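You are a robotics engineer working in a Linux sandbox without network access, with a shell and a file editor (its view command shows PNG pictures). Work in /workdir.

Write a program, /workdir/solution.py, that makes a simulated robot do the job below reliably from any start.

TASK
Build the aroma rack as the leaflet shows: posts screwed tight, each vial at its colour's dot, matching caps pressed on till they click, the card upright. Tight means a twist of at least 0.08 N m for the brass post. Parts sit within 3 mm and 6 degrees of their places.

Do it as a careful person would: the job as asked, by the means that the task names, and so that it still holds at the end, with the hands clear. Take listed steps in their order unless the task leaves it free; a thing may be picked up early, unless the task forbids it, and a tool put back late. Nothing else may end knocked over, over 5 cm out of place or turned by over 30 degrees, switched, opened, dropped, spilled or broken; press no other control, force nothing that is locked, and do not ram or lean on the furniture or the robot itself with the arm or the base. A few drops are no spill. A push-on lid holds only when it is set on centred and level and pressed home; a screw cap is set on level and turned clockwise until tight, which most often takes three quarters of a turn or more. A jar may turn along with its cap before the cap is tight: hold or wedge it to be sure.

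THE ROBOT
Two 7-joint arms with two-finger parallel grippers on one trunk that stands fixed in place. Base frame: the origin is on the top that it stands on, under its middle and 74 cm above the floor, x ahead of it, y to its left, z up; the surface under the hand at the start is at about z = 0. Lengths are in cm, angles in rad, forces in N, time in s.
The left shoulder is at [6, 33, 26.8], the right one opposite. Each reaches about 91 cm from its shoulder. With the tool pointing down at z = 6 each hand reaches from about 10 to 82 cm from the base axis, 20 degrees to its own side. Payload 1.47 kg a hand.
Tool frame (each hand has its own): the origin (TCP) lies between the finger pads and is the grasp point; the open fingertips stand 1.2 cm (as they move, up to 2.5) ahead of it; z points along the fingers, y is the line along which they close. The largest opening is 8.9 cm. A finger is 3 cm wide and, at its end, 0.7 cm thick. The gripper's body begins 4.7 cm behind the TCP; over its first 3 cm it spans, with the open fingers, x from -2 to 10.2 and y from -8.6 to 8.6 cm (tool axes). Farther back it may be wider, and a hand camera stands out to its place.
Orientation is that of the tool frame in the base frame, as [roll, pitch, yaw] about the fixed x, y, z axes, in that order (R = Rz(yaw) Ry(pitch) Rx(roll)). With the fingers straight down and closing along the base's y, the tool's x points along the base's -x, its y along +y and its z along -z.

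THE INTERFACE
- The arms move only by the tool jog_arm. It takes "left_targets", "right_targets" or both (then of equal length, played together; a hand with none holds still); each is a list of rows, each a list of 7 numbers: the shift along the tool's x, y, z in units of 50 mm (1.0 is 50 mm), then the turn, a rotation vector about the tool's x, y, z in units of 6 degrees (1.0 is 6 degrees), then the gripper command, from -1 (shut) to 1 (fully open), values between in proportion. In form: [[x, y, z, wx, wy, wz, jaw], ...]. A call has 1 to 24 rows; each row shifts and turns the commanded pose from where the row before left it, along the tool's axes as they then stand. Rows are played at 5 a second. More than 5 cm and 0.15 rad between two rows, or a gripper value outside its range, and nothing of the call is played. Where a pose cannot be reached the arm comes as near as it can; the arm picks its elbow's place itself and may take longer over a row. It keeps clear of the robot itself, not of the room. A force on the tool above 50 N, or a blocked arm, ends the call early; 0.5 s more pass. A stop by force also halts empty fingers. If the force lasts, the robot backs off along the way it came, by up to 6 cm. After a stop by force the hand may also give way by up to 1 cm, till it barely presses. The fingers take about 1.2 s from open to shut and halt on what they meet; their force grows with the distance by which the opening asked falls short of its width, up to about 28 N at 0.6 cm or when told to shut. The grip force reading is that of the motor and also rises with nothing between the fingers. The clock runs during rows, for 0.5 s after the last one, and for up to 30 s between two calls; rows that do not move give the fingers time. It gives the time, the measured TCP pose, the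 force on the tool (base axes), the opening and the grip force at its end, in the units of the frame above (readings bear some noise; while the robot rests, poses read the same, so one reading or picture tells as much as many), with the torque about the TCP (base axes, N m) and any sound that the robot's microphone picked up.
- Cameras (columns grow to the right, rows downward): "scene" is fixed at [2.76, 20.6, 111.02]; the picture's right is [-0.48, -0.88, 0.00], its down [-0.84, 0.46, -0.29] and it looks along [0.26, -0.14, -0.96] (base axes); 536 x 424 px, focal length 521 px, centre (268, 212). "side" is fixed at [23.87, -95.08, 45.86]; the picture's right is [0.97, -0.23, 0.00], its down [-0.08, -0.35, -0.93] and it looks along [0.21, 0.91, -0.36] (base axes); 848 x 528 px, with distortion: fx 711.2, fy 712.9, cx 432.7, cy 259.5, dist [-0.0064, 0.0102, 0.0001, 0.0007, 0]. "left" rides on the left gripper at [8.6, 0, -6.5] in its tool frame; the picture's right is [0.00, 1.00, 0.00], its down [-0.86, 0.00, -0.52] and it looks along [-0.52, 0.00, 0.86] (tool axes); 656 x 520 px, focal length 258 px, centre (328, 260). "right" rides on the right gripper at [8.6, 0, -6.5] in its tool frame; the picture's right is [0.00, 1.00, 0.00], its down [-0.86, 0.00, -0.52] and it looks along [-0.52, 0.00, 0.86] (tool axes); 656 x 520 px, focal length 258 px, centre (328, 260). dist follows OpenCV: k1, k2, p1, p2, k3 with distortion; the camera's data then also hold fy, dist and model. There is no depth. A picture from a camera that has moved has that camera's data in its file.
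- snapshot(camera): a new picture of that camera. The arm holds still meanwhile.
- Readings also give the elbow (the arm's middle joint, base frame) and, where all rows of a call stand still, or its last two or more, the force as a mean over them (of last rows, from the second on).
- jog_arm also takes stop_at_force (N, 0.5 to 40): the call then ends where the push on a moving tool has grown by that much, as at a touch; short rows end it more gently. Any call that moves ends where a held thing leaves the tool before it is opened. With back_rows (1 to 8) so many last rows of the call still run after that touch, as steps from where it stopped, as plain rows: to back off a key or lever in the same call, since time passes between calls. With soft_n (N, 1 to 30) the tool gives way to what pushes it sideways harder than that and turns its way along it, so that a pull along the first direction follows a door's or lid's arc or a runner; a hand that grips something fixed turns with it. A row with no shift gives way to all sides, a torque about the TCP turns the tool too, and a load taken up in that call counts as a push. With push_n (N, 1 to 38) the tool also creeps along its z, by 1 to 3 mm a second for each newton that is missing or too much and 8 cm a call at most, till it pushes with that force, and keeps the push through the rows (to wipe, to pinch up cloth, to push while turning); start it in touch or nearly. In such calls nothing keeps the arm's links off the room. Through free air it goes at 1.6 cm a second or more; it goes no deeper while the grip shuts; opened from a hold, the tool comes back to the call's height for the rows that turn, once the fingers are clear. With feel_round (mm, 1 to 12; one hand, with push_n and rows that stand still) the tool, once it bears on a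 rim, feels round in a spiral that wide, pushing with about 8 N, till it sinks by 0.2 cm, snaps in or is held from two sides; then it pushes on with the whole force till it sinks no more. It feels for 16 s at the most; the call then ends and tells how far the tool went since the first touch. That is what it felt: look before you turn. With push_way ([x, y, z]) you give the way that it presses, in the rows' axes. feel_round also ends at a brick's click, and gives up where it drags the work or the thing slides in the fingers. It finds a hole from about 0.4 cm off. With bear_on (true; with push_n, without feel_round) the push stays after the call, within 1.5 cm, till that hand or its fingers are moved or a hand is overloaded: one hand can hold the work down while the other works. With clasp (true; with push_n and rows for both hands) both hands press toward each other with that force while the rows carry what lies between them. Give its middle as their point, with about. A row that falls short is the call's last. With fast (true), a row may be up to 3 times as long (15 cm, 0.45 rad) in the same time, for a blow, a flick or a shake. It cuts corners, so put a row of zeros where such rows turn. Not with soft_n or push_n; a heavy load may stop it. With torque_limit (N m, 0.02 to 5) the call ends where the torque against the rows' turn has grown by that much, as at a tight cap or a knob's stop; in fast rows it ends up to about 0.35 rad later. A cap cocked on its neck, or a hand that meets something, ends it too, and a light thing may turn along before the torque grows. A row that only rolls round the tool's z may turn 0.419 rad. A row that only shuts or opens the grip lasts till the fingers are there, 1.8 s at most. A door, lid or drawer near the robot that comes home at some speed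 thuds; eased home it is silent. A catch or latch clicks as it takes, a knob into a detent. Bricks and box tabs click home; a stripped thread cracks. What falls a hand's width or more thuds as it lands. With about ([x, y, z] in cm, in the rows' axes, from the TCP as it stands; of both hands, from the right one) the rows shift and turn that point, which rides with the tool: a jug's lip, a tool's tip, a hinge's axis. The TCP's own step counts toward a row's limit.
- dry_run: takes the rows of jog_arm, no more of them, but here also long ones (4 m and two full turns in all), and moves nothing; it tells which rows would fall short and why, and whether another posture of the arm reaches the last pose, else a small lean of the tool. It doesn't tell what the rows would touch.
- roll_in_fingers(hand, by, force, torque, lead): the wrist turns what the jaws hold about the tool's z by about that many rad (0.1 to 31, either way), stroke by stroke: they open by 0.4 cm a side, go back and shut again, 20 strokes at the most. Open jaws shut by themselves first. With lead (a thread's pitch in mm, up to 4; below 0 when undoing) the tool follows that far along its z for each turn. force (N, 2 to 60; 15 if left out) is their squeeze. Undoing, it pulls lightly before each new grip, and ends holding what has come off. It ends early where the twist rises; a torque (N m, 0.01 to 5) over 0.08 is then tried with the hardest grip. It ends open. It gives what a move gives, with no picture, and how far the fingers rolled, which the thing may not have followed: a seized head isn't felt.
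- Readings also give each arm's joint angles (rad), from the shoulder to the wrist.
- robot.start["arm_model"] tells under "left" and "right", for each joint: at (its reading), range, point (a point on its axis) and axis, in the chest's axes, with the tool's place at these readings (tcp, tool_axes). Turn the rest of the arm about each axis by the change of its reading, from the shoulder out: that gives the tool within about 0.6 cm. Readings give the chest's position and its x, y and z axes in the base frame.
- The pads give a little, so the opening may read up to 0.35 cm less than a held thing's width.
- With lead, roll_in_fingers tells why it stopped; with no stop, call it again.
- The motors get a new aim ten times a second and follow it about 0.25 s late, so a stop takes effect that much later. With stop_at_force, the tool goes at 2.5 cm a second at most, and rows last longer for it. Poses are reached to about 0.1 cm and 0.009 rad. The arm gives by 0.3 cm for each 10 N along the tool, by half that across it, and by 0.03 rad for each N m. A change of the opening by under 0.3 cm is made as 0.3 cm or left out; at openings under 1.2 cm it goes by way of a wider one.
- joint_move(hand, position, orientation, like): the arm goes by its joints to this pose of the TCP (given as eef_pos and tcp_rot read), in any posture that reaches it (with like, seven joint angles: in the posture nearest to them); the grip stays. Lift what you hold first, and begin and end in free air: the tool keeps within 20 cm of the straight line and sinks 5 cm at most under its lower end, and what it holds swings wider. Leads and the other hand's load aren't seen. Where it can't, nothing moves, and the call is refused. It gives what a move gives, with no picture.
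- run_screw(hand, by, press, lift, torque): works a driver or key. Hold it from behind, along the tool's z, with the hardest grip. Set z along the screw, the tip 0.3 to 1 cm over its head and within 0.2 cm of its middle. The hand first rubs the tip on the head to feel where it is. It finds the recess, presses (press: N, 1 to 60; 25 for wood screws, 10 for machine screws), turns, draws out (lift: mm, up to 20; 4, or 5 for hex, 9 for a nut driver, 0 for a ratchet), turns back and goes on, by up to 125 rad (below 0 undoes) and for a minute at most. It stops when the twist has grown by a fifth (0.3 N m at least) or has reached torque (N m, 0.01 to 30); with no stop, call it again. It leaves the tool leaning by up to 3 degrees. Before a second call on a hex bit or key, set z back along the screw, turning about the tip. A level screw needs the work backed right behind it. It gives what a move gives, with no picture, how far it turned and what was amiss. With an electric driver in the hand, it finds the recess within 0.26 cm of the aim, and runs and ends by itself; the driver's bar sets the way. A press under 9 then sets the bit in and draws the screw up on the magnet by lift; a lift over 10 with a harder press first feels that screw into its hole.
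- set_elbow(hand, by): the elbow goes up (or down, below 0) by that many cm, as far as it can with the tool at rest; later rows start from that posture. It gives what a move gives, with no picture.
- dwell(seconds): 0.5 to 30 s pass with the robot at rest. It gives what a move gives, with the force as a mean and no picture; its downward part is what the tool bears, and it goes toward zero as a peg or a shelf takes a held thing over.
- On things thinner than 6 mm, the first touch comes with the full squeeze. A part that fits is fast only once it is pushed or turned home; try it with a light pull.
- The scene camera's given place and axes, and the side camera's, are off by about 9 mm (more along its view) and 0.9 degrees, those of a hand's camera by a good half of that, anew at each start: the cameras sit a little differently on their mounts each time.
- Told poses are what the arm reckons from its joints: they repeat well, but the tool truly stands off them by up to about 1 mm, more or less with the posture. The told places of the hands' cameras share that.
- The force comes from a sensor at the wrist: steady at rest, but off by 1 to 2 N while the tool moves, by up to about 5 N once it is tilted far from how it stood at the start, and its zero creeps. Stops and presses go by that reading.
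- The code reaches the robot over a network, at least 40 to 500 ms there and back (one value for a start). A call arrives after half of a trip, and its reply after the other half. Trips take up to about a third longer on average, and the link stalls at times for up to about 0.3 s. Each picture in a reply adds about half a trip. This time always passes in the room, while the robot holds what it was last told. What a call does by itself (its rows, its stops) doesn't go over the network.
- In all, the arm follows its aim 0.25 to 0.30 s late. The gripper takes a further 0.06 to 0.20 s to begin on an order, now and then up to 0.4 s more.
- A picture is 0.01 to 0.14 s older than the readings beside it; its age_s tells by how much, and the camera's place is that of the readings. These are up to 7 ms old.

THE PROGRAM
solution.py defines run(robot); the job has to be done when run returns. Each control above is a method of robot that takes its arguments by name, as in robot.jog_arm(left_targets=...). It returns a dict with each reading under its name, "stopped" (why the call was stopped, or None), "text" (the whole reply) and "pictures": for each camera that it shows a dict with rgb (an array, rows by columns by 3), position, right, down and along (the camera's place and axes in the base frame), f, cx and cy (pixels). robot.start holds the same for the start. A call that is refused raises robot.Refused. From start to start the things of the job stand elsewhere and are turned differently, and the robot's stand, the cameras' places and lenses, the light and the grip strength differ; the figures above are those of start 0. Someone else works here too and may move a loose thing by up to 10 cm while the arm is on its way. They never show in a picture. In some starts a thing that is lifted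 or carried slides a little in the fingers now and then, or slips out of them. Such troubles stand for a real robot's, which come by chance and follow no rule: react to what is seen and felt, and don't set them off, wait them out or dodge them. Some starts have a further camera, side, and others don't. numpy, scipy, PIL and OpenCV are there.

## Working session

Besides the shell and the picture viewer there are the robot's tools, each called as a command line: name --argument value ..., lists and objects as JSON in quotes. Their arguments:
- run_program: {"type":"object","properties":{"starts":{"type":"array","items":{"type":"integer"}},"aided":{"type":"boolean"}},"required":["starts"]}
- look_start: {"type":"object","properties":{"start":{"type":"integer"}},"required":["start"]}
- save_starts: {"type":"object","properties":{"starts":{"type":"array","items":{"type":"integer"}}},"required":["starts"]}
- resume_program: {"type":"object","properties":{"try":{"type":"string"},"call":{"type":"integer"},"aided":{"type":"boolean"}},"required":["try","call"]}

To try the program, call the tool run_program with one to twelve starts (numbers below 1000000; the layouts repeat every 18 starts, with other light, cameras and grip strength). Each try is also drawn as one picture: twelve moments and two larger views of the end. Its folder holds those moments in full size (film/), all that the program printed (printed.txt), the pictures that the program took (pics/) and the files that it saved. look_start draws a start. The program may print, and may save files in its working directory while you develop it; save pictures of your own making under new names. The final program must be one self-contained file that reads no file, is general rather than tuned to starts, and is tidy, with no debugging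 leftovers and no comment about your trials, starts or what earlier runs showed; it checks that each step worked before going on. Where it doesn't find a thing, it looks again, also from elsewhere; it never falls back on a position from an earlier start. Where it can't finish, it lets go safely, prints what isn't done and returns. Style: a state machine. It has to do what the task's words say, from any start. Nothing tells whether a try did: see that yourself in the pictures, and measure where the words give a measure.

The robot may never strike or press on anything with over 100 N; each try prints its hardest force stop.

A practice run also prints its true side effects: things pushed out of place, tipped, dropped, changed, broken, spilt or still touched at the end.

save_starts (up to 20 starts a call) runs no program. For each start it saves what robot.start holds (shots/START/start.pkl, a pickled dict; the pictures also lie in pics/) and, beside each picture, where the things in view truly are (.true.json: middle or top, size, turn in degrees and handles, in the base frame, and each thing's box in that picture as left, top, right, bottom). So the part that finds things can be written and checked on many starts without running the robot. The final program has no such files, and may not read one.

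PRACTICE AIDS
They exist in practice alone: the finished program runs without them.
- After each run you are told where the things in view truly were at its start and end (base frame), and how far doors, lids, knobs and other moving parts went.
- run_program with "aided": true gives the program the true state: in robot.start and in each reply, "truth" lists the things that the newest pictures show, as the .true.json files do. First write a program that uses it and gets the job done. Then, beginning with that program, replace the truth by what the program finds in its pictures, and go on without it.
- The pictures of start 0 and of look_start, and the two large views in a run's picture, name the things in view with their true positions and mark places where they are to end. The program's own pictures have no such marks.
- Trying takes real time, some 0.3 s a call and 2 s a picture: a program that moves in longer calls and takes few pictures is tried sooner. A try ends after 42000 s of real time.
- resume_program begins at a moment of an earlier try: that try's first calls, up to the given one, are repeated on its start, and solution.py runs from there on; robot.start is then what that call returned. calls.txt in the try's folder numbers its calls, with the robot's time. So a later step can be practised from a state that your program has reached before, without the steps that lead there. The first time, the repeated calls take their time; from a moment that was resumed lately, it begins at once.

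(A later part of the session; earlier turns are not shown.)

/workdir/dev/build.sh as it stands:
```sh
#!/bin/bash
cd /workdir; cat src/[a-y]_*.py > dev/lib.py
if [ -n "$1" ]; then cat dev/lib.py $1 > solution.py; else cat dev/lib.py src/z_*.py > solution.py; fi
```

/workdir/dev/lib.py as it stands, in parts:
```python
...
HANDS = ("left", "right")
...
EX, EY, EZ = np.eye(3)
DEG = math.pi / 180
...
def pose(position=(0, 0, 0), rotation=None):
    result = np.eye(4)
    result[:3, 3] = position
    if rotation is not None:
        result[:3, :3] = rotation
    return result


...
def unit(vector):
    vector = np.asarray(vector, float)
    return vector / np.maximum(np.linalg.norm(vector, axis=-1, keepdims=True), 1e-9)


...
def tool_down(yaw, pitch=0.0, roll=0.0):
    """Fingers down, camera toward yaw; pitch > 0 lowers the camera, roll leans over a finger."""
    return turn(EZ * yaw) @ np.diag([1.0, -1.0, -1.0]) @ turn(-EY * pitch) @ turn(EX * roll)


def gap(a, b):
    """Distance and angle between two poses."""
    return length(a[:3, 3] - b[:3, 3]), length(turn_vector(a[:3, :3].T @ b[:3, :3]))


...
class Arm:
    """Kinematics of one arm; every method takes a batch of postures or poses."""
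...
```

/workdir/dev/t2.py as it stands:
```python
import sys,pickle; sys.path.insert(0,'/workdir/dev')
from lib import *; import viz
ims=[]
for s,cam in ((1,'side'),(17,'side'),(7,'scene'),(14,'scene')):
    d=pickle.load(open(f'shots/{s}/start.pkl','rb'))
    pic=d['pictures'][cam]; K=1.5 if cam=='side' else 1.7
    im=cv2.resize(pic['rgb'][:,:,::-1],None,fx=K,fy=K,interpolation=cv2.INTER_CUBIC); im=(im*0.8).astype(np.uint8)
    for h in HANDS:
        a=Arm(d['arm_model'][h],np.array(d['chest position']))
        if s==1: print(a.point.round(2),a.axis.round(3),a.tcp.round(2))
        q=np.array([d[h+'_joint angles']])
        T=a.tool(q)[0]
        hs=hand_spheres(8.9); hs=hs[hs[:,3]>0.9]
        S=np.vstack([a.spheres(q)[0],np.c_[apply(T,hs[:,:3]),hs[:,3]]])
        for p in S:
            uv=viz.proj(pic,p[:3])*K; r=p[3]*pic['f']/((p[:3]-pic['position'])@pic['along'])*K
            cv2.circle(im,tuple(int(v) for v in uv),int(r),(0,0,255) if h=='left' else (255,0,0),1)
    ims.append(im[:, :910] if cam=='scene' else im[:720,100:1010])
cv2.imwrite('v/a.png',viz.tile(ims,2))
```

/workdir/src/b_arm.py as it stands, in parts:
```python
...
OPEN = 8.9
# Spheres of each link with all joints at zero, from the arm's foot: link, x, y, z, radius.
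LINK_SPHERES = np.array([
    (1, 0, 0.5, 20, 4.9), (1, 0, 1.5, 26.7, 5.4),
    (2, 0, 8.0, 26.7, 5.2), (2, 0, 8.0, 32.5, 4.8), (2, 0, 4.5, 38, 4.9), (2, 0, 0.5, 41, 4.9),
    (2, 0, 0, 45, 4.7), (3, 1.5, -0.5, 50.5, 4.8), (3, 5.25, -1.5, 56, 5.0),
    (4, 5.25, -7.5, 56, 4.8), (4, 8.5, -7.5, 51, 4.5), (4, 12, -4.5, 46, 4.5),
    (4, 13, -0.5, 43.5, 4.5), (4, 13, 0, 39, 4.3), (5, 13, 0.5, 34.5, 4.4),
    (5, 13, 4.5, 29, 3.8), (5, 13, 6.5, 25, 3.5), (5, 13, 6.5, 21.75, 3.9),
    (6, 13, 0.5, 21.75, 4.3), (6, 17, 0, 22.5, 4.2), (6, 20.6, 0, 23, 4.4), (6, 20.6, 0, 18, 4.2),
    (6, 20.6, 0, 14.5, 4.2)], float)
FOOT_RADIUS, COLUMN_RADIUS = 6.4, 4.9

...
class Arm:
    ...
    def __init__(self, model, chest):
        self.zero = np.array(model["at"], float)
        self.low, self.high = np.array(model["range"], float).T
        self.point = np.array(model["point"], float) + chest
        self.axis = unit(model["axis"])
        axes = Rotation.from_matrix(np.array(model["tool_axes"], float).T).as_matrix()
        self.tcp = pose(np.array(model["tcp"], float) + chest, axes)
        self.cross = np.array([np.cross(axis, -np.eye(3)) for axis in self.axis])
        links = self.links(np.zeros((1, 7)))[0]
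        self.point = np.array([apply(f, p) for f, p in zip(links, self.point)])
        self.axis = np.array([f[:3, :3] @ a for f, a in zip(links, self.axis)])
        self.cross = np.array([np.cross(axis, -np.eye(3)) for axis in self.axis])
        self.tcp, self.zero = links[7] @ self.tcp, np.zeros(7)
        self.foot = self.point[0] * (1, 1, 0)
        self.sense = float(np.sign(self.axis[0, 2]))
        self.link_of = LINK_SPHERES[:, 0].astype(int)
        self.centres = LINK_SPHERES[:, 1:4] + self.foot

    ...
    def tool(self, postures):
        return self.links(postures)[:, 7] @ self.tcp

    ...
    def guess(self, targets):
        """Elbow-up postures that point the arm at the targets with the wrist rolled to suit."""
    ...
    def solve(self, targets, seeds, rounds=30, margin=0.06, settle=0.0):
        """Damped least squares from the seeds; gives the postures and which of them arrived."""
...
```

View /workdir/v/a.png

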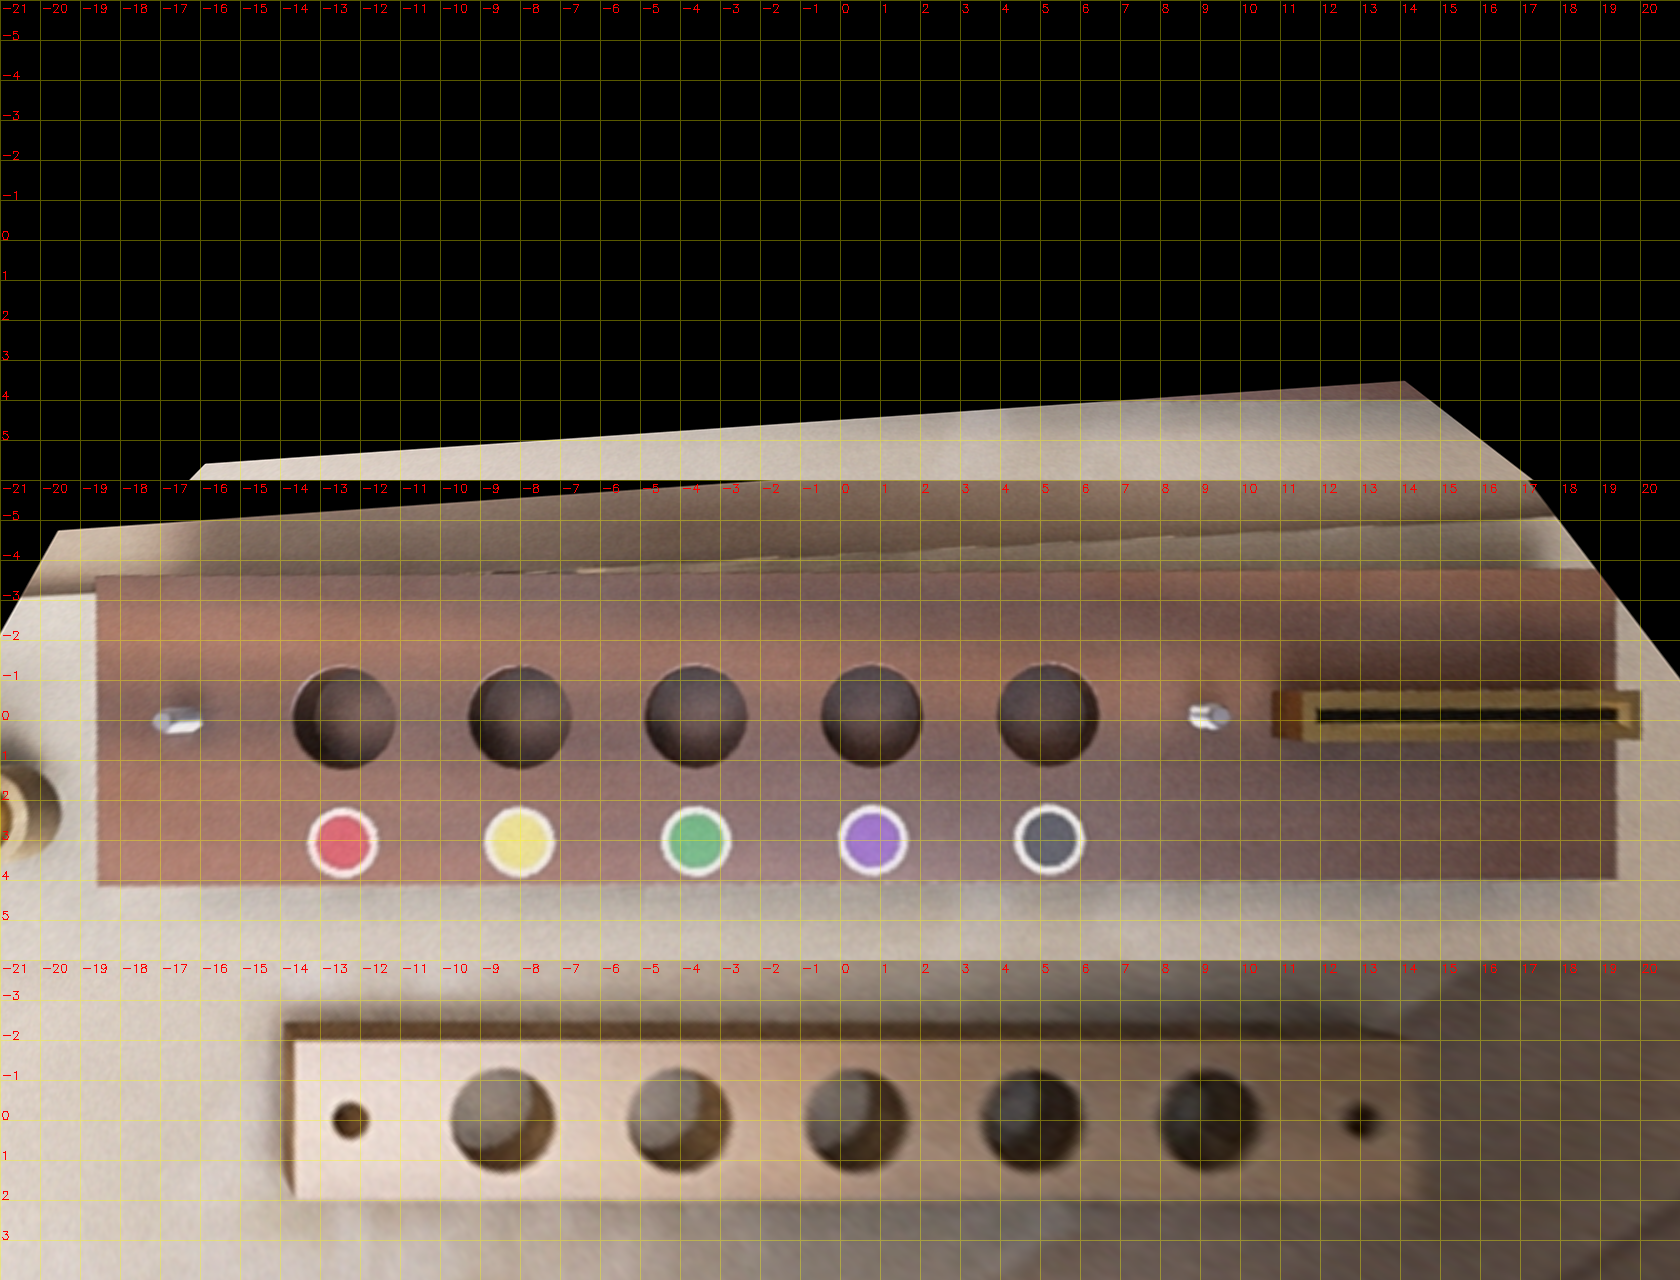

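```bash
cd /workdir; python3 - <<'EOF'
import re
s=open('src/b_arm.py').read()
a=s.index('LINK_SPHERES = np.array(['); b=s.index('FOOT_RADIUS,')
s=s[:a]+'''LINK_SPHERES = np.array([
    (1, 0, 0.5, 20, 4.9), (1, 0, 1.5, 26.8, 5.4),
    (2, 0, 8.0, 26.8, 5.2), (2, 0, 8.0, 32.5, 4.8), (2, 0, 4.5, 38, 4.9), (2, 0, 0.5, 41, 4.9),
    (2, 0, 0, 45, 4.7), (3, 1.5, -0.5, 50.5, 4.8), (3, 5.25, -1.5, 56.1, 5.0),
    (4, 5.25, -7.5, 56.1, 4.8), (4, 2, -7.5, 61, 4.5), (4, -1.5, -4.5, 66, 4.5),
    (4, -2.5, -0.5, 68.5, 4.5), (4, -2.5, 0, 73, 4.3), (5, -2.5, 0.5, 77.5, 4.4),
    (5, -2.5, 4.5, 83, 3.8), (5, -2.5, 6.5, 87, 3.5), (5, -2.5, 6.5, 90.3, 3.9),
    (6, -2.5, 0.5, 90.3, 4.3), (6, -6.5, 0, 89.5, 4.2), (6, -10.1, 0, 89, 4.4),
    (6, -10.1, 0, 94, 4.2), (6, -10.1, 0, 97.5, 4.2)], float)
'''+s[b:]
s=s.replace('''        self.cross = np.array([np.cross(axis, -np.eye(3)) for axis in self.axis])
        links = self''','''        self.cross = np.array([np.cross(axis, -np.eye(3)) for axis in self.axis])
        links = self''')
open('src/b_arm.py','w').write(s)
EOF
cat src/[a-y]_*.py > dev/lib.py; sed -i 's/if s==1: print.*/pass/; s/int(r),(0,0,255)/abs(int(r)),(0,0,255)/' dev/t2.py; python3 dev/t2.py && echo ok
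```

```text
ok
```

View /workdir/v/a.png

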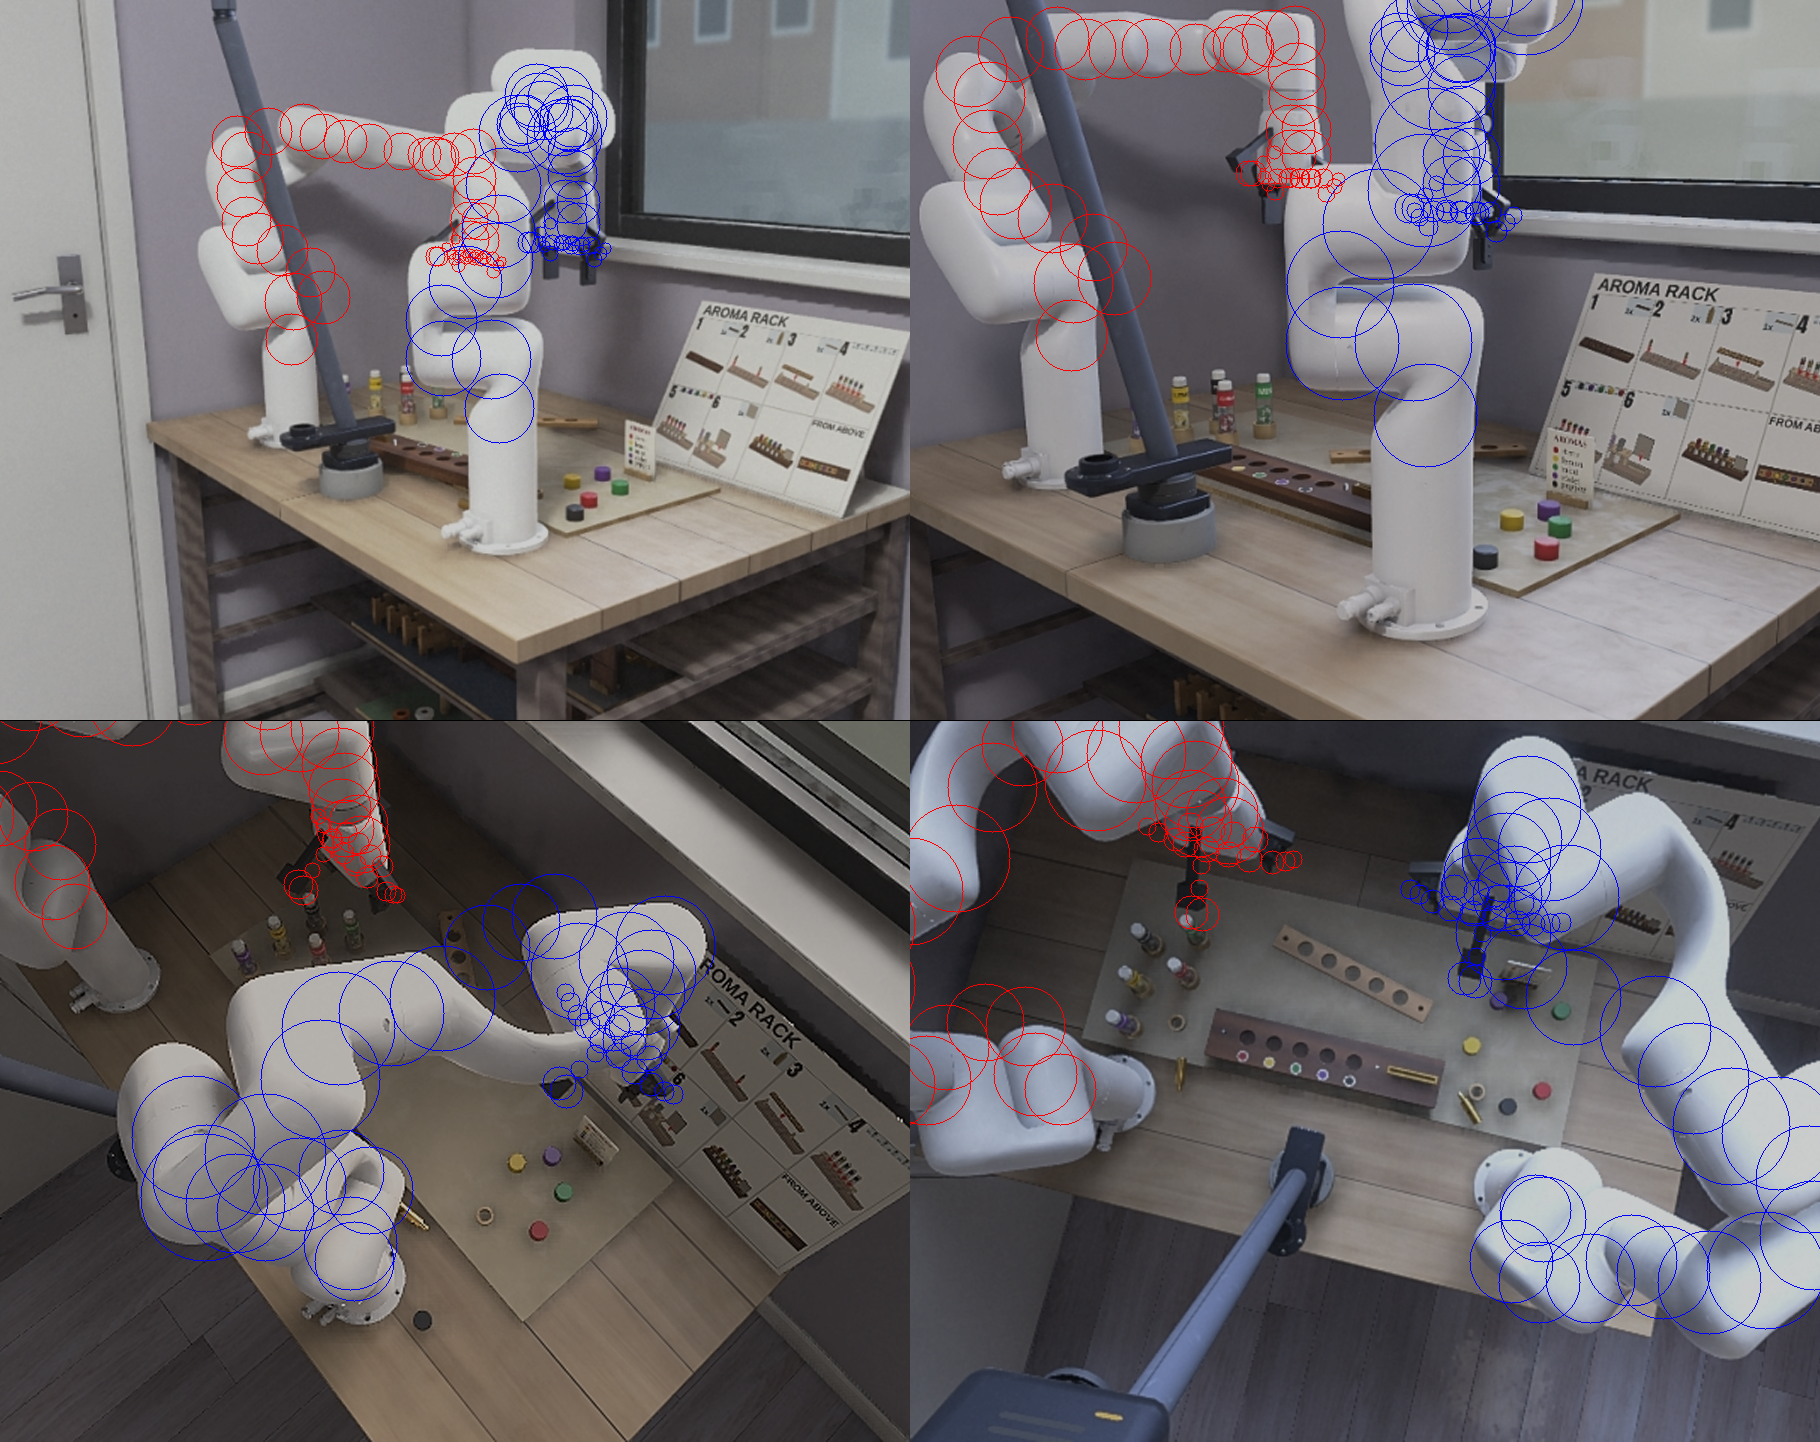

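```bash
cd /workdir; python3 - <<'EOF'
s=open('src/b_arm.py').read()
a=s.index('LINK_SPHERES = np.array(['); b=s.index('FOOT_RADIUS,')
s=s[:a]+'''LINK_SPHERES = np.array([
    (1, 0, 0.5, 20, 4.9), (1, 0, 1.0, 26.8, 5.4), (2, 0, 5.0, 26.8, 5.2),
    (2, 0, 9.3, 26.3, 5.2), (2, 0, 9.3, 32.5, 4.8), (2, 0, 9.0, 38.5, 5.0), (2, 0, 4.5, 38.5, 4.9),
    (2, 0, 0, 39, 4.9), (2, 0, 0, 45, 4.7), (3, 1.5, -0.5, 50.5, 4.8), (3, 5.25, 0, 56.1, 5.0),
    (4, 5.25, -4.5, 56.1, 4.8), (4, 5.25, -9, 56.1, 4.8), (4, 1.5, -9, 61, 4.5),
    (4, -2.5, -8.5, 66, 4.6), (4, -2.5, -4.5, 66.5, 4.5), (4, -2.5, 0, 67, 4.6),
    (4, -2.5, 0, 72.5, 4.3), (5, -2.5, -0.5, 77.5, 4.4), (5, -2.5, -5, 81.5, 3.6),
    (5, -2.5, -8.5, 85.5, 3.4), (5, -2.5, -8.5, 90.3, 4.2), (6, -2.5, -4, 90.3, 4.2),
    (6, -2.5, 0.5, 90.3, 4.3), (6, -6.5, 0, 89.5, 4.2), (6, -10.1, 0, 88.5, 4.4),
    (6, -10.1, 0, 94, 4.2), (6, -10.1, 0, 97.5, 4.2)], float)
'''+s[b:]
s=s.replace("self.centres = LINK_SPHERES[:, 1:4] + self.foot","self.centres = LINK_SPHERES[:, 1:4] * (1, self.sense, 1) + self.foot")
s=s.replace("# Spheres of each link with all joints at zero, from the arm's foot: link, x, y, z, radius.","# Spheres of the right arm's links with all joints at zero, from its foot: link, x, y, z, radius.\n# The left arm is its mirror image.")
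open('src/b_arm.py','w').write(s)
EOF
cat src/[a-y]_*.py > dev/lib.py; cat > dev/t3.py <<'EOF'
import sys,pickle; sys.path.insert(0,'/workdir/dev')
from lib import *; import viz
def hit(s,cam,u,v,n,d0):
    pic=pickle.load(open(f'shots/{s}/start.pkl','rb'))['pictures'][cam]
    r=pic['along']+pic['right']*(u-pic['cx'])/pic['f']+pic['down']*(v-pic['cy'])/pic['f']
    n=np.array(n,float); t=(d0-pic['position']@n)/(r@n); return (pic['position']+t*r).round(1)
f=lambda x,y:((x+100)/1.5,y/1.5)
for nm,p in dict(pb=(340,415),pt=(232,45),front=(372,422),back=(283,436),footc=(351,467),footb=(351,490)).items(): print(nm,hit(1,'side',*f(*p),EY,0))
f=lambda x,y:((x-910+100)/1.5,y/1.5)
for nm,p in dict(pb=(1160,450),pt=(1030,10),front=(1228,445),back=(1070,470),footc=(1168,510),footb=(1168,545)).items(): print(nm,hit(17,'side',*f(*p),EY,0))
# table corners
print('s0 corner back-left', hit(0,'side',486,182,EZ,0),'board 34.1 7.8')
print('s6 corner back-left', hit(6,'side',643,178,EZ,0),hit(6,'side',45,485,EZ,0),'board 29.7 -6.8')
print('s12', hit(12,'side',503,257,EZ,0),'board 29.9 -6.9')
print('s16', hit(16,'side',157,1353-1056,EZ,0),hit(16,'side',487,1492-1056,EZ,0),hit(16,'side',676,1383-1056,EZ,0),'board 35.7 7.2')
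print('s17', hit(17,'side',874-848,1366-1056,EZ,0),hit(17,'side',1586-848,1402-1056,EZ,0),'board 30.7 2.2')
print('leaflet s0', hit(0,'side',502,323,EZ,0),hit(0,'side',616,135,EZ,26.5))
print('leaflet s14', hit(14,'side',478,862-528,EZ,0),hit(14,'side',583,679-528,EZ,26.5),hit(14,'side',838,795-528,EZ,26.5),'board 29.6 1.1')
# sill corner triangulation
def tri(obs):
    A=[];b=[]
    for s,cam,u,v,o in obs:
        pic=pickle.load(open(f'shots/{s}/start.pkl','rb'))['pictures'][cam]
        r=unit(pic['along']+pic['right']*(u-pic['cx'])/pic['f']+pic['down']*(v-pic['cy'])/pic['f'])
        M=np.eye(3)-np.outer(r,r); A.append(M); b.append(M@(pic['position']-np.array(o+(0,))))
    return np.linalg.lstsq(np.vstack(A),np.hstack(b),rcond=None)[0].round(1)
print('sill',tri([(0,'side',529,50,(34.1,7.8)),(14,'side',485,580-528,(29.6,1.1)),(10,'side',676,1115-1056,(30.7,2.2)),(7,'side',1545-848,75,(35.7,-12.8)),(6,'scene',68/600*536,(985-948)/474*424,(29.7,-6.8))]))
EOF
python3 dev/t3.py; sed -i "s/((1,'side'),(17,'side'),(7,'scene'),(14,'scene'))/((16,'side'),(8,'side'),(7,'scene'),(11,'scene'))/" dev/t2.py; python3 dev/t2.py && python3 -c "
import cv2; i=cv2.imread('v/a.png'); cv2.imwrite('v/a.png',cv2.resize(i,None,fx=0.75,fy=0.75,interpolation=cv2.INTER_AREA))"
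```

```text
pb [-1.5  0.  13.6]
pt [-15.3   0.   68.3]
front [ 4.1  0.  11.5]
back [-11.2   0.   11.9]
footc [0.  0.  4.8]
footb [-0.2  0.   1. ]
pb [-2.   0.  12.1]
pt [-12.7   0.   56.6]
front [ 7.   0.  10.8]
back [-12.5   0.   12.2]
footc [-1.4  0.   5.1]
footb [-1.7  0.   1.1]
s0 corner back-left [76.3 72.   0. ] board 34.1 7.8
s6 corner back-left [70.5 55.2  0. ] [-10.6 -67.4   0. ] board 29.7 -6.8
s12 [63. 39.  0.] board 29.9 -6.9
s16 [-2.2 74.   0. ] [ -4.9 -52.    0. ] [ 75.  -51.7   0. ] board 35.7 7.2
s17 [-12.3  64.3   0. ] [ 65.8 -58.3   0. ] board 30.7 2.2
leaflet s0 [54.9 -5.9  0. ] [71.4 -3.9 26.5]
leaflet s14 [ 46.9 -15.9   0. ] [ 61.1 -17.2  26.5] [ 62.3 -58.1  26.5] board 29.6 1.1
sill [35.6 24.4 34.4]
```

View /workdir/v/a.png

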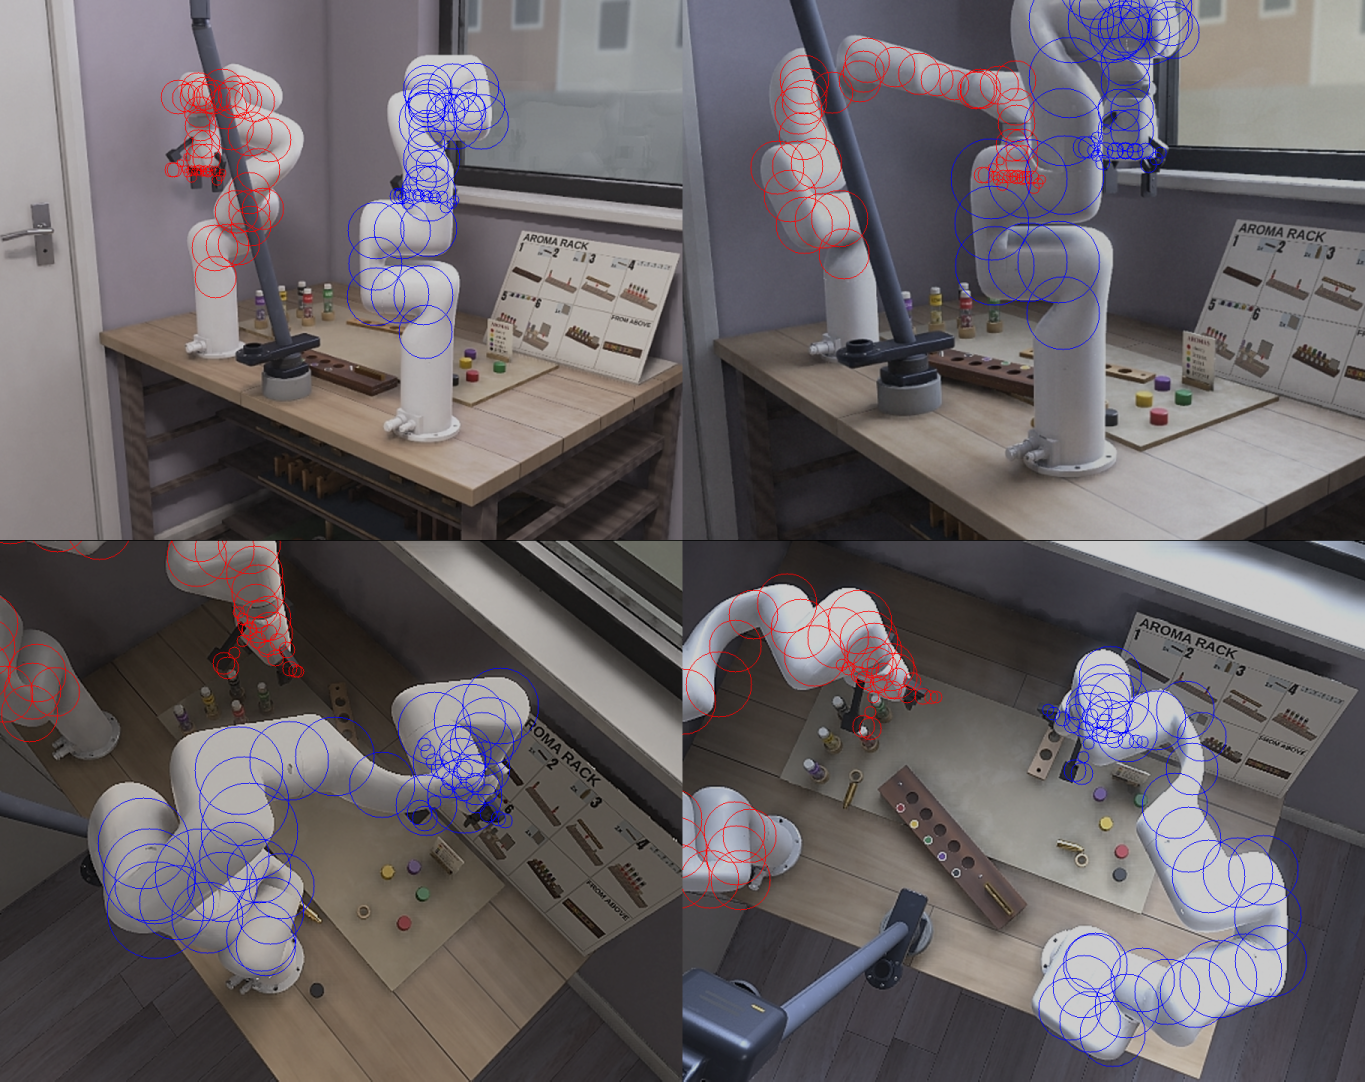

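```bash
cd /workdir; cat > dev/p2.py <<'EOF'

import time
def run(robot):
    st=robot.start
    arms={h:Arm(st['arm_model'][h],np.array(st['chest position'])) for h in HANDS}
    def jm(h,T,seed=None,tag=''):
        nonlocal st
        a=arms[h]
        q,ok=a.solve(T[None],a.guess(T[None]) if seed is None else seed,settle=0.3 if seed is None else 0)
        q0=np.array(st[h+'_joint angles']); t0=st['t']; w=time.time()
        try:
            st=robot.joint_move(hand=h,position=T[:3,3].tolist(),orientation=Rotation.from_matrix(T[:3,:3]).as_euler('xyz').tolist(),like=q[0].tolist())
        except robot.Refused as e:
            print('refused',h,T[:3,3],ok,q.round(2),e); return
        Tm=pose(st[h+'_eef_pos'],Rotation.from_euler('xyz',st[h+'_tcp_rot']).as_matrix())
        extra=[l for l in st['text'].split('\n') if not l.startswith(('t:','left_','right_','chest','left joints','right joints'))]
        print(h,T[:3,3],ok,'dt %.1f real %.1f'%(st['t']-t0,time.time()-w),'maxdq %.2f'%np.abs(q[0]-q0).max(),'q',q[0].round(2),'qerr',(np.array(st[h+'_joint angles'])-q[0]).round(3),'err',(Tm[:3,3]-T[:3,3]).round(2),round(gap(T,Tm)[1],4),'fk',(a.tool([st[h+'_joint angles']])[0][:3,3]-Tm[:3,3]).round(2),st['stopped'],extra)
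        st=robot.jog_arm(**{h+'_targets':[[0,0,0,0,0,0,1]]})
        Tm=pose(st[h+'_eef_pos'],Rotation.from_euler('xyz',st[h+'_tcp_rot']).as_matrix())
        print('    after',(Tm[:3,3]-T[:3,3]).round(2),round(gap(T,Tm)[1],4),(np.array(st[h+'_joint angles'])-q[0]).round(3))
    jm('left',pose((30,36,55),tool_down(0)))
    jm('right',pose((35,-10,25),tool_down(math.pi)))
    jm('right',pose((35,-8,25),tool_down(math.pi)))
    jm('right',pose((35,-8,25),tool_down(math.pi/2)))
    jm('right',pose((35,-8,25),tool_down(-math.pi/2)))
    jm('right',pose((35,-8,25),tool_down(math.pi)))
    jm('right',pose((42,0,15),tool_down(0.7,-80*DEG)))
    jm('right',pose((42,0,7),tool_down(0.7,-80*DEG)))
    jm('right',pose((42,0,15),tool_down(0.7,-80*DEG)))
    jm('right',pose((30,0,20),tool_down(0.7)))
    jm('right',pose((12,20,15),tool_down(0.0)))
    jm('right',pose((10.5,23,5),tool_down(-0.5,-15*DEG)))
    jm('right',pose((12,18,15),tool_down(0.0)))
    jm('right',pose((30,-25,25),tool_down(0.0)))
    jm('right',pose((19,-29,12),tool_down(0.3,30*DEG)))
    jm('right',pose((30,-25,25),tool_down(0.0)))
    T=pose((30,-25,25),tool_down(0.0))
    jm('right',T,seed=np.array(st['right_joint angles'])+[0.5,0,-0.5,0,0,0,0])
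    jm('right',T)
    st=robot.jog_arm(right_targets=[[0,0,0.5,0,0,0,1]]*4+[[0,0,-0.5,0,0,0,1]]*4); print(st['right_joint angles'])
EOF
dev/build.sh dev/p2.py
```

```text
(no output)
```

run_program --starts '[0]' --aided true

```text
start 0: the program ran to its end; ended at 62 s after 34 calls; force stops 0; side effects: none; picture: runs/004_start0/film.png
truly, at the start (base frame, cm): aroma rack base middle [22.7, 6.3, 2.6], turned 86.0 degrees; holed rail middle [43.6, 14.7, 1.4], turned 56.0 degrees; cherry vial middle [32.0, 32.9, 5.8], turned -91.0 degrees; lemon vial middle [29.2, 39.9, 5.8], turned -91.0 degrees; mint vial middle [39.0, 32.7, 5.8], turned -91.0 degrees; violet vial middle [22.2, 40.1, 5.8], turned -91.0 degrees; pepper vial middle [36.2, 39.8, 5.8], turned -91.0 degrees; key card middle [43.0, -20.3, 5.4], turned -91.0 degrees; brass post middle [19.1, 32.6, 1.7], turned 119.0 degrees; brass post middle [23.6, -17.0, 3.7], turned -91.0 degrees; red vial cap middle [26.2, -29.2, 1.8], turned 84.0 degrees; yellow vial cap middle [31.0, -19.2, 1.8], turned 133.0 degrees; green vial cap middle [35.4, -26.7, 1.8], turned -6.0 degrees; purple vial cap middle [40.0, -14.9, 1.8], turned 88.0 degrees; black vial cap middle [23.0, -22.4, 1.8], turned 154.0 degrees; beige work board middle [34.1, 7.8, 1.6], turned -91.0 degrees
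truly, at the end (base frame, cm): aroma rack base middle [22.7, 6.3, 2.6], turned 86.0 degrees; holed rail middle [43.6, 14.7, 1.4], turned 56.0 degrees; cherry vial middle [32.0, 32.9, 5.8], turned -91.0 degrees; lemon vial middle [29.2, 39.9, 5.8], turned -91.0 degrees; mint vial middle [39.0, 32.7, 5.8], turned -91.0 degrees; violet vial middle [22.2, 40.1, 5.8], turned -91.0 degrees; pepper vial middle [36.2, 39.8, 5.8], turned -91.0 degrees; key card middle [43.0, -20.3, 5.4], turned -91.0 degrees; brass post middle [19.1, 32.6, 1.7], turned 119.0 degrees; brass post middle [22.8, -16.4, 3.8], turned -95.0 degrees; red vial cap middle [26.2, -29.2, 1.8], turned 84.0 degrees; yellow vial cap middle [31.0, -19.2, 1.8], turned 133.0 degrees; green vial cap middle [35.4, -26.7, 1.8], turned -6.0 degrees; purple vial cap middle [40.0, -14.9, 1.8], turned 88.0 degrees; black vial cap middle [23.0, -22.4, 1.8], turned 154.0 degrees; aroma rack leaflet middle [63.1, -29.9, 13.3], turned -90.0 degrees
.01] 0.0062 fk [0.02 0.03 0.04] None ['hardest press of base, trunk or arm so far: 38 N', 'stops so far: 1']
    after [-0.02 -0.03  0.  ] 0.0057 [-0.026 -0.003  0.023  0.003  0.009 -0.002 -0.012]
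refused right [12. 20. 15.] [ True] [[ 1.46  0.29  0.    1.9  -0.    0.95  1.46]] it found no way there; nothing moved
refused right [10.5 23.   5. ] [ True] [[ 1.57  0.62 -0.    1.7  -0.28  0.97  2.24]] it found no way there; nothing moved
refused right [12. 18. 15.] [ True] [[ 1.45  0.23  0.    1.99 -0.    0.92  1.45]] it found no way there; nothing moved
right [ 30. -25.  25.] [ True] dt 3.1 real 1.1 maxdq 0.63 q [ 0.32 -0.8  -0.    2.63 -0.    1.31  0.32] qerr [-0.013  0.002  0.007 -0.001  0.007  0.001 -0.01 ] err [ 0.02 -0.06  0.02] 0.0032 fk [ 0.01  0.01 -0.03] None ['hardest press of base, trunk or arm so far: 38 N', 'stops so far: 1']
    after [ 0.03 -0.01  0.01] 0.002 [-0.013  0.003  0.007 -0.003  0.007  0.001 -0.008]
right [ 19. -29.  12.] [ True] dt 1.4 real 1.0 maxdq 0.31 q [ 0.3  -0.56  0.    2.87 -0.    1.36 -0.  ] qerr [-0.008 -0.     0.003  0.001  0.006  0.001 -0.008] err [-0.08  0.01 -0.02] 0.006 fk [ 0.01 -0.01  0.  ] None ['hardest press of base, trunk or arm so far: 38 N', 'stops so far: 1']
    after [-0.01  0.05 -0.01] 0.0058 [-0.008 -0.002  0.003  0.001  0.006  0.    -0.006]
right [ 30. -25.  25.] [ True] dt 2.3 real 1.4 maxdq 0.33 q [ 0.32 -0.8  -0.    2.63 -0.    1.31  0.32] qerr [-0.015 -0.005  0.009  0.004  0.005 -0.002 -0.01 ] err [ 0.   -0.1  -0.08] 0.0021 fk [ 0.01 -0.02  0.06] None ['hardest press of base, trunk or arm so far: 38 N', 'stops so far: 1']
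    after [ 0.05 -0.01  0.02] 0.0021 [-0.013 -0.002  0.01   0.001  0.007 -0.    -0.008]
right [ 30. -25.  25.] [ True] dt 1.4 real 1.0 maxdq 0.36 q [ 0.67 -0.83 -0.27  2.63 -0.2   1.34  0.54] qerr [-0.038  0.006  0.028  0.001  0.021 -0.005 -0.025] err [ 0.04 -0.03  0.01] 0.0021 fk [-0.04 -0.    0.01] None ['hardest press of base, trunk or arm so far: 38 N', 'stops so far: 1']
    after [ 0.04 -0.02  0.01] 0.0021 [-0.039  0.008  0.03   0.001  0.022 -0.005 -0.025]
right [ 30. -25.  25.] [ True] dt 1.5 real 1.0 maxdq 0.31 q [ 0.32 -0.8  -0.    2.63 -0.    1.31  0.32] qerr [-0.01  -0.002  0.007 -0.001  0.003  0.001 -0.006] err [ 0.04 -0.02  0.04] 0.0021 fk [-0.   -0.03  0.05] None ['hardest press of base, trunk or arm so far: 38 N', 'stops so far: 1']
    after [ 0.03 -0.01  0.05] 0.0021 [-0.008 -0.002  0.005  0.001  0.003  0.001 -0.004]
[0.304, -0.808, 0.014, 2.635, 0.01, 1.311, 0.311]
```

```bash
cd /workdir; cat runs/004_start0/printed.txt | cut -c1-420
```

```text
left [30. 36. 55.] [ True] dt 3.8 real 2.2 maxdq 2.52 q [-0.12 -0.47  0.    1.5   0.    2.12 -0.12] qerr [ 0.026 -0.002 -0.01   0.001 -0.01  -0.001  0.014] err [ 0.   -0.07  0.01] 0.0046 fk [-0.02  0.03  0.02] None []
    after [ 0.01 -0.06  0.  ] 0.0041 [ 0.028 -0.002 -0.01   0.001 -0.01  -0.001  0.012]
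right [ 35. -10.  25.] [ True] dt 2.0 real 1.1 maxdq 0.76 q [ 0.67 -0.35  0.    2.33 -0.    1.16 -2.47] qerr [-0.003 -0.004 -0.     0.002  0.002 -0.002  0.   ] err [ 0.    0.01 -0.03] 0.0039 fk [ 0.03 -0.06  0.08] None []
    after [ 0.03  0.01 -0.03] 0.003 [-0.003  0.     0.002  0.     0.003 -0.001  0.   ]
right [35. -8. 25.] [ True] dt 1.2 real 0.8 maxdq 0.04 q [ 0.71 -0.3   0.    2.29 -0.    1.16 -2.43] qerr [-0.03   0.001  0.024 -0.001  0.01  -0.    -0.008] err [0.04 0.   0.  ] 0.0023 fk [ 0.03 -0.03  0.01] None []
    after [ 0.05 -0.03  0.  ] 0.0023 [-0.03  -0.     0.024  0.001  0.01  -0.    -0.008]
right [35. -8. 25.] [ True] dt 2.9 real 1.7 maxdq 1.58 q [ 0.71 -0.3  -0.    2.29 -0.    1.16 -0.86] qerr [-0.032 -0.     0.03   0.001  0.009 -0.    -0.008] err [ 0.03 -0.02 -0.03] 0.0021 fk [-0.06  0.01 -0.01] None []
    after [ 0.03 -0.02 -0.03] 0.0021 [-0.032 -0.     0.03   0.001  0.009 -0.    -0.008]
right [35. -8. 25.] [ True] dt 4.6 real 2.6 maxdq 3.15 q [ 0.71 -0.3   0.    2.29 -0.    1.16  2.28] qerr [-0.08  -0.002  0.072  0.001  0.024 -0.    -0.018] err [ 0.   -0.01 -0.01] 0.0022 fk [-0.02  0.01  0.02] None []
    after [ 0.   -0.01 -0.02] 0.0005 [-0.08  -0.     0.072  0.001  0.024 -0.    -0.02 ]
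right [35. -8. 25.] [ True] dt 6.3 real 3.6 maxdq 4.69 q [ 0.71 -0.3   0.    2.29 -0.    1.16 -2.43] qerr [ 0.007 -0.    -0.007  0.001  0.    -0.     0.002] err [0. 0. 0.] 0.0023 fk [-0.04  0.01 -0.04] None []
    after [0. 0. 0.] 0.0039 [ 0.005 -0.    -0.007  0.001  0.    -0.     0.004]
right [42.  0. 15.] [ True] dt 4.1 real 2.4 maxdq 2.74 q [ 0.76  0.65  0.02  2.67  0.08 -1.58  0.  ] qerr [ 0.408  0.048 -0.418  0.006  0.028  0.021  0.271] err [ 0.01 -0.06 -0.01] 0.0022 fk [ 0.01  0.02 -0.01] None []
    after [ 0.01 -0.04 -0.02] 0.003 [ 0.408  0.048 -0.416  0.006  0.028  0.021  0.271]
right [42.  0.  7.] [ True] dt 1.4 real 1.4 maxdq 0.53 q [ 1.55  1.24 -0.69  2.54  0.33 -1.6   0.8 ] qerr [-0.307 -0.447  0.24   0.121 -0.186  0.038 -0.433] err [ 0.16 -0.21  5.86] 0.0328 fk [ 0.01 -0.03 -0.05] stopped (right hand): the arm was blocked (hand on something outside); the commanded pose is now the measured one ['the right wrist leant on something, up to 48 N', 'hardest press of base, trunk or arm so far:
    after [ 0.16 -0.22  5.84] 0.0317 [-0.307 -0.447  0.24   0.121 -0.186  0.038 -0.433]
right [42.  0. 15.] [ True] dt 1.7 real 2.9 maxdq 0.48 q [ 0.76  0.65  0.02  2.67  0.08 -1.58  0.  ] qerr [-0.011  0.002  0.015 -0.001  0.006 -0.004 -0.008] err [-0.04 -0.03 -0.05] 0.004 fk [0.03 0.   0.04] None ['the right wrist leant on something, up to 39 N', 'hardest press of base, trunk or arm so far: 38 N', 'stops so far: 1']
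    after [-0.04 -0.03 -0.07] 0.0033 [-0.011  0.002  0.013 -0.001  0.004 -0.004 -0.006]
right [30.  0. 20.] [ True] dt 4.1 real 2.4 maxdq 2.59 q [ 0.94 -0.17 -0.    2.31 -0.    1.    0.24] qerr [-0.026 -0.003  0.023  0.003  0.009 -0.004 -0.012] err [ 0.   -0.03 -0.01] 0.0062 fk [0.02 0.03 0.04] None ['hardest press of base, trunk or arm so far: 38 N', 'stops so far: 1']
    after [-0.02 -0.03  0.  ] 0.0057 [-0.026 -0.003  0.023  0.003  0.009 -0.002 -0.012]
refused right [12. 20. 15.] [ True] [[ 1.46  0.29  0.    1.9  -0.    0.95  1.46]] it found no way there; nothing moved
refused right [10.5 23.   5. ] [ True] [[ 1.57  0.62 -0.    1.7  -0.28  0.97  2.24]] it found no way there; nothing moved
refused right [12. 18. 15.] [ True] [[ 1.45  0.23  0.    1.99 -0.    0.92  1.45]] it found no way there; nothing moved
right [ 30. -25.  25.] [ True] dt 3.1 real 1.1 maxdq 0.63 q [ 0.32 -0.8  -0.    2.63 -0.    1.31  0.32] qerr [-0.013  0.002  0.007 -0.001  0.007  0.001 -0.01 ] err [ 0.02 -0.06  0.02] 0.0032 fk [ 0.01  0.01 -0.03] None ['hardest press of base, trunk or arm so far: 38 N', 'stops so far: 1']
    after [ 0.03 -0.01  0.01] 0.002 [-0.013  0.003  0.007 -0.003  0.007  0.001 -0.008]
right [ 19. -29.  12.] [ True] dt 1.4 real 1.0 maxdq 0.31 q [ 0.3  -0.56  0.    2.87 -0.    1.36 -0.  ] qerr [-0.008 -0.     0.003  0.001  0.006  0.001 -0.008] err [-0.08  0.01 -0.02] 0.006 fk [ 0.01 -0.01  0.  ] None ['hardest press of base, trunk or arm so far: 38 N', 'stops so far: 1']
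    after [-0.01  0.05 -0.01] 0.0058 [-0.008 -0.002  0.003  0.001  0.006  0.    -0.006]
right [ 30. -25.  25.] [ True] dt 2.3 real 1.4 maxdq 0.33 q [ 0.32 -0.8  -0.    2.63 -0.    1.31  0.32] qerr [-0.015 -0.005  0.009  0.004  0.005 -0.002 -0.01 ] err [ 0.   -0.1  -0.08] 0.0021 fk [ 0.01 -0.02  0.06] None ['hardest press of base, trunk or arm so far: 38 N', 'stops so far: 1']
    after [ 0.05 -0.01  0.02] 0.0021 [-0.013 -0.002  0.01   0.001  0.007 -0.    -0.008]
right [ 30. -25.  25.] [ True] dt 1.4 real 1.0 maxdq 0.36 q [ 0.67 -0.83 -0.27  2.63 -0.2   1.34  0.54] qerr [-0.038  0.006  0.028  0.001  0.021 -0.005 -0.025] err [ 0.04 -0.03  0.01] 0.0021 fk [-0.04 -0.    0.01] None ['hardest press of base, trunk or arm so far: 38 N', 'stops so far: 1']
    after [ 0.04 -0.02  0.01] 0.0021 [-0.039  0.008  0.03   0.001  0.022 -0.005 -0.025]
right [ 30. -25.  25.] [ True] dt 1.5 real 1.0 maxdq 0.31 q [ 0.32 -0.8  -0.    2.63 -0.    1.31  0.32] qerr [-0.01  -0.002  0.007 -0.001  0.003  0.001 -0.006] err [ 0.04 -0.02  0.04] 0.0021 fk [-0.   -0.03  0.05] None ['hardest press of base, trunk or arm so far: 38 N', 'stops so far: 1']
    after [ 0.03 -0.01  0.05] 0.0021 [-0.008 -0.002  0.005  0.001  0.003  0.001 -0.004]
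[0.304, -0.808, 0.014, 2.635, 0.01, 1.311, 0.311]
```

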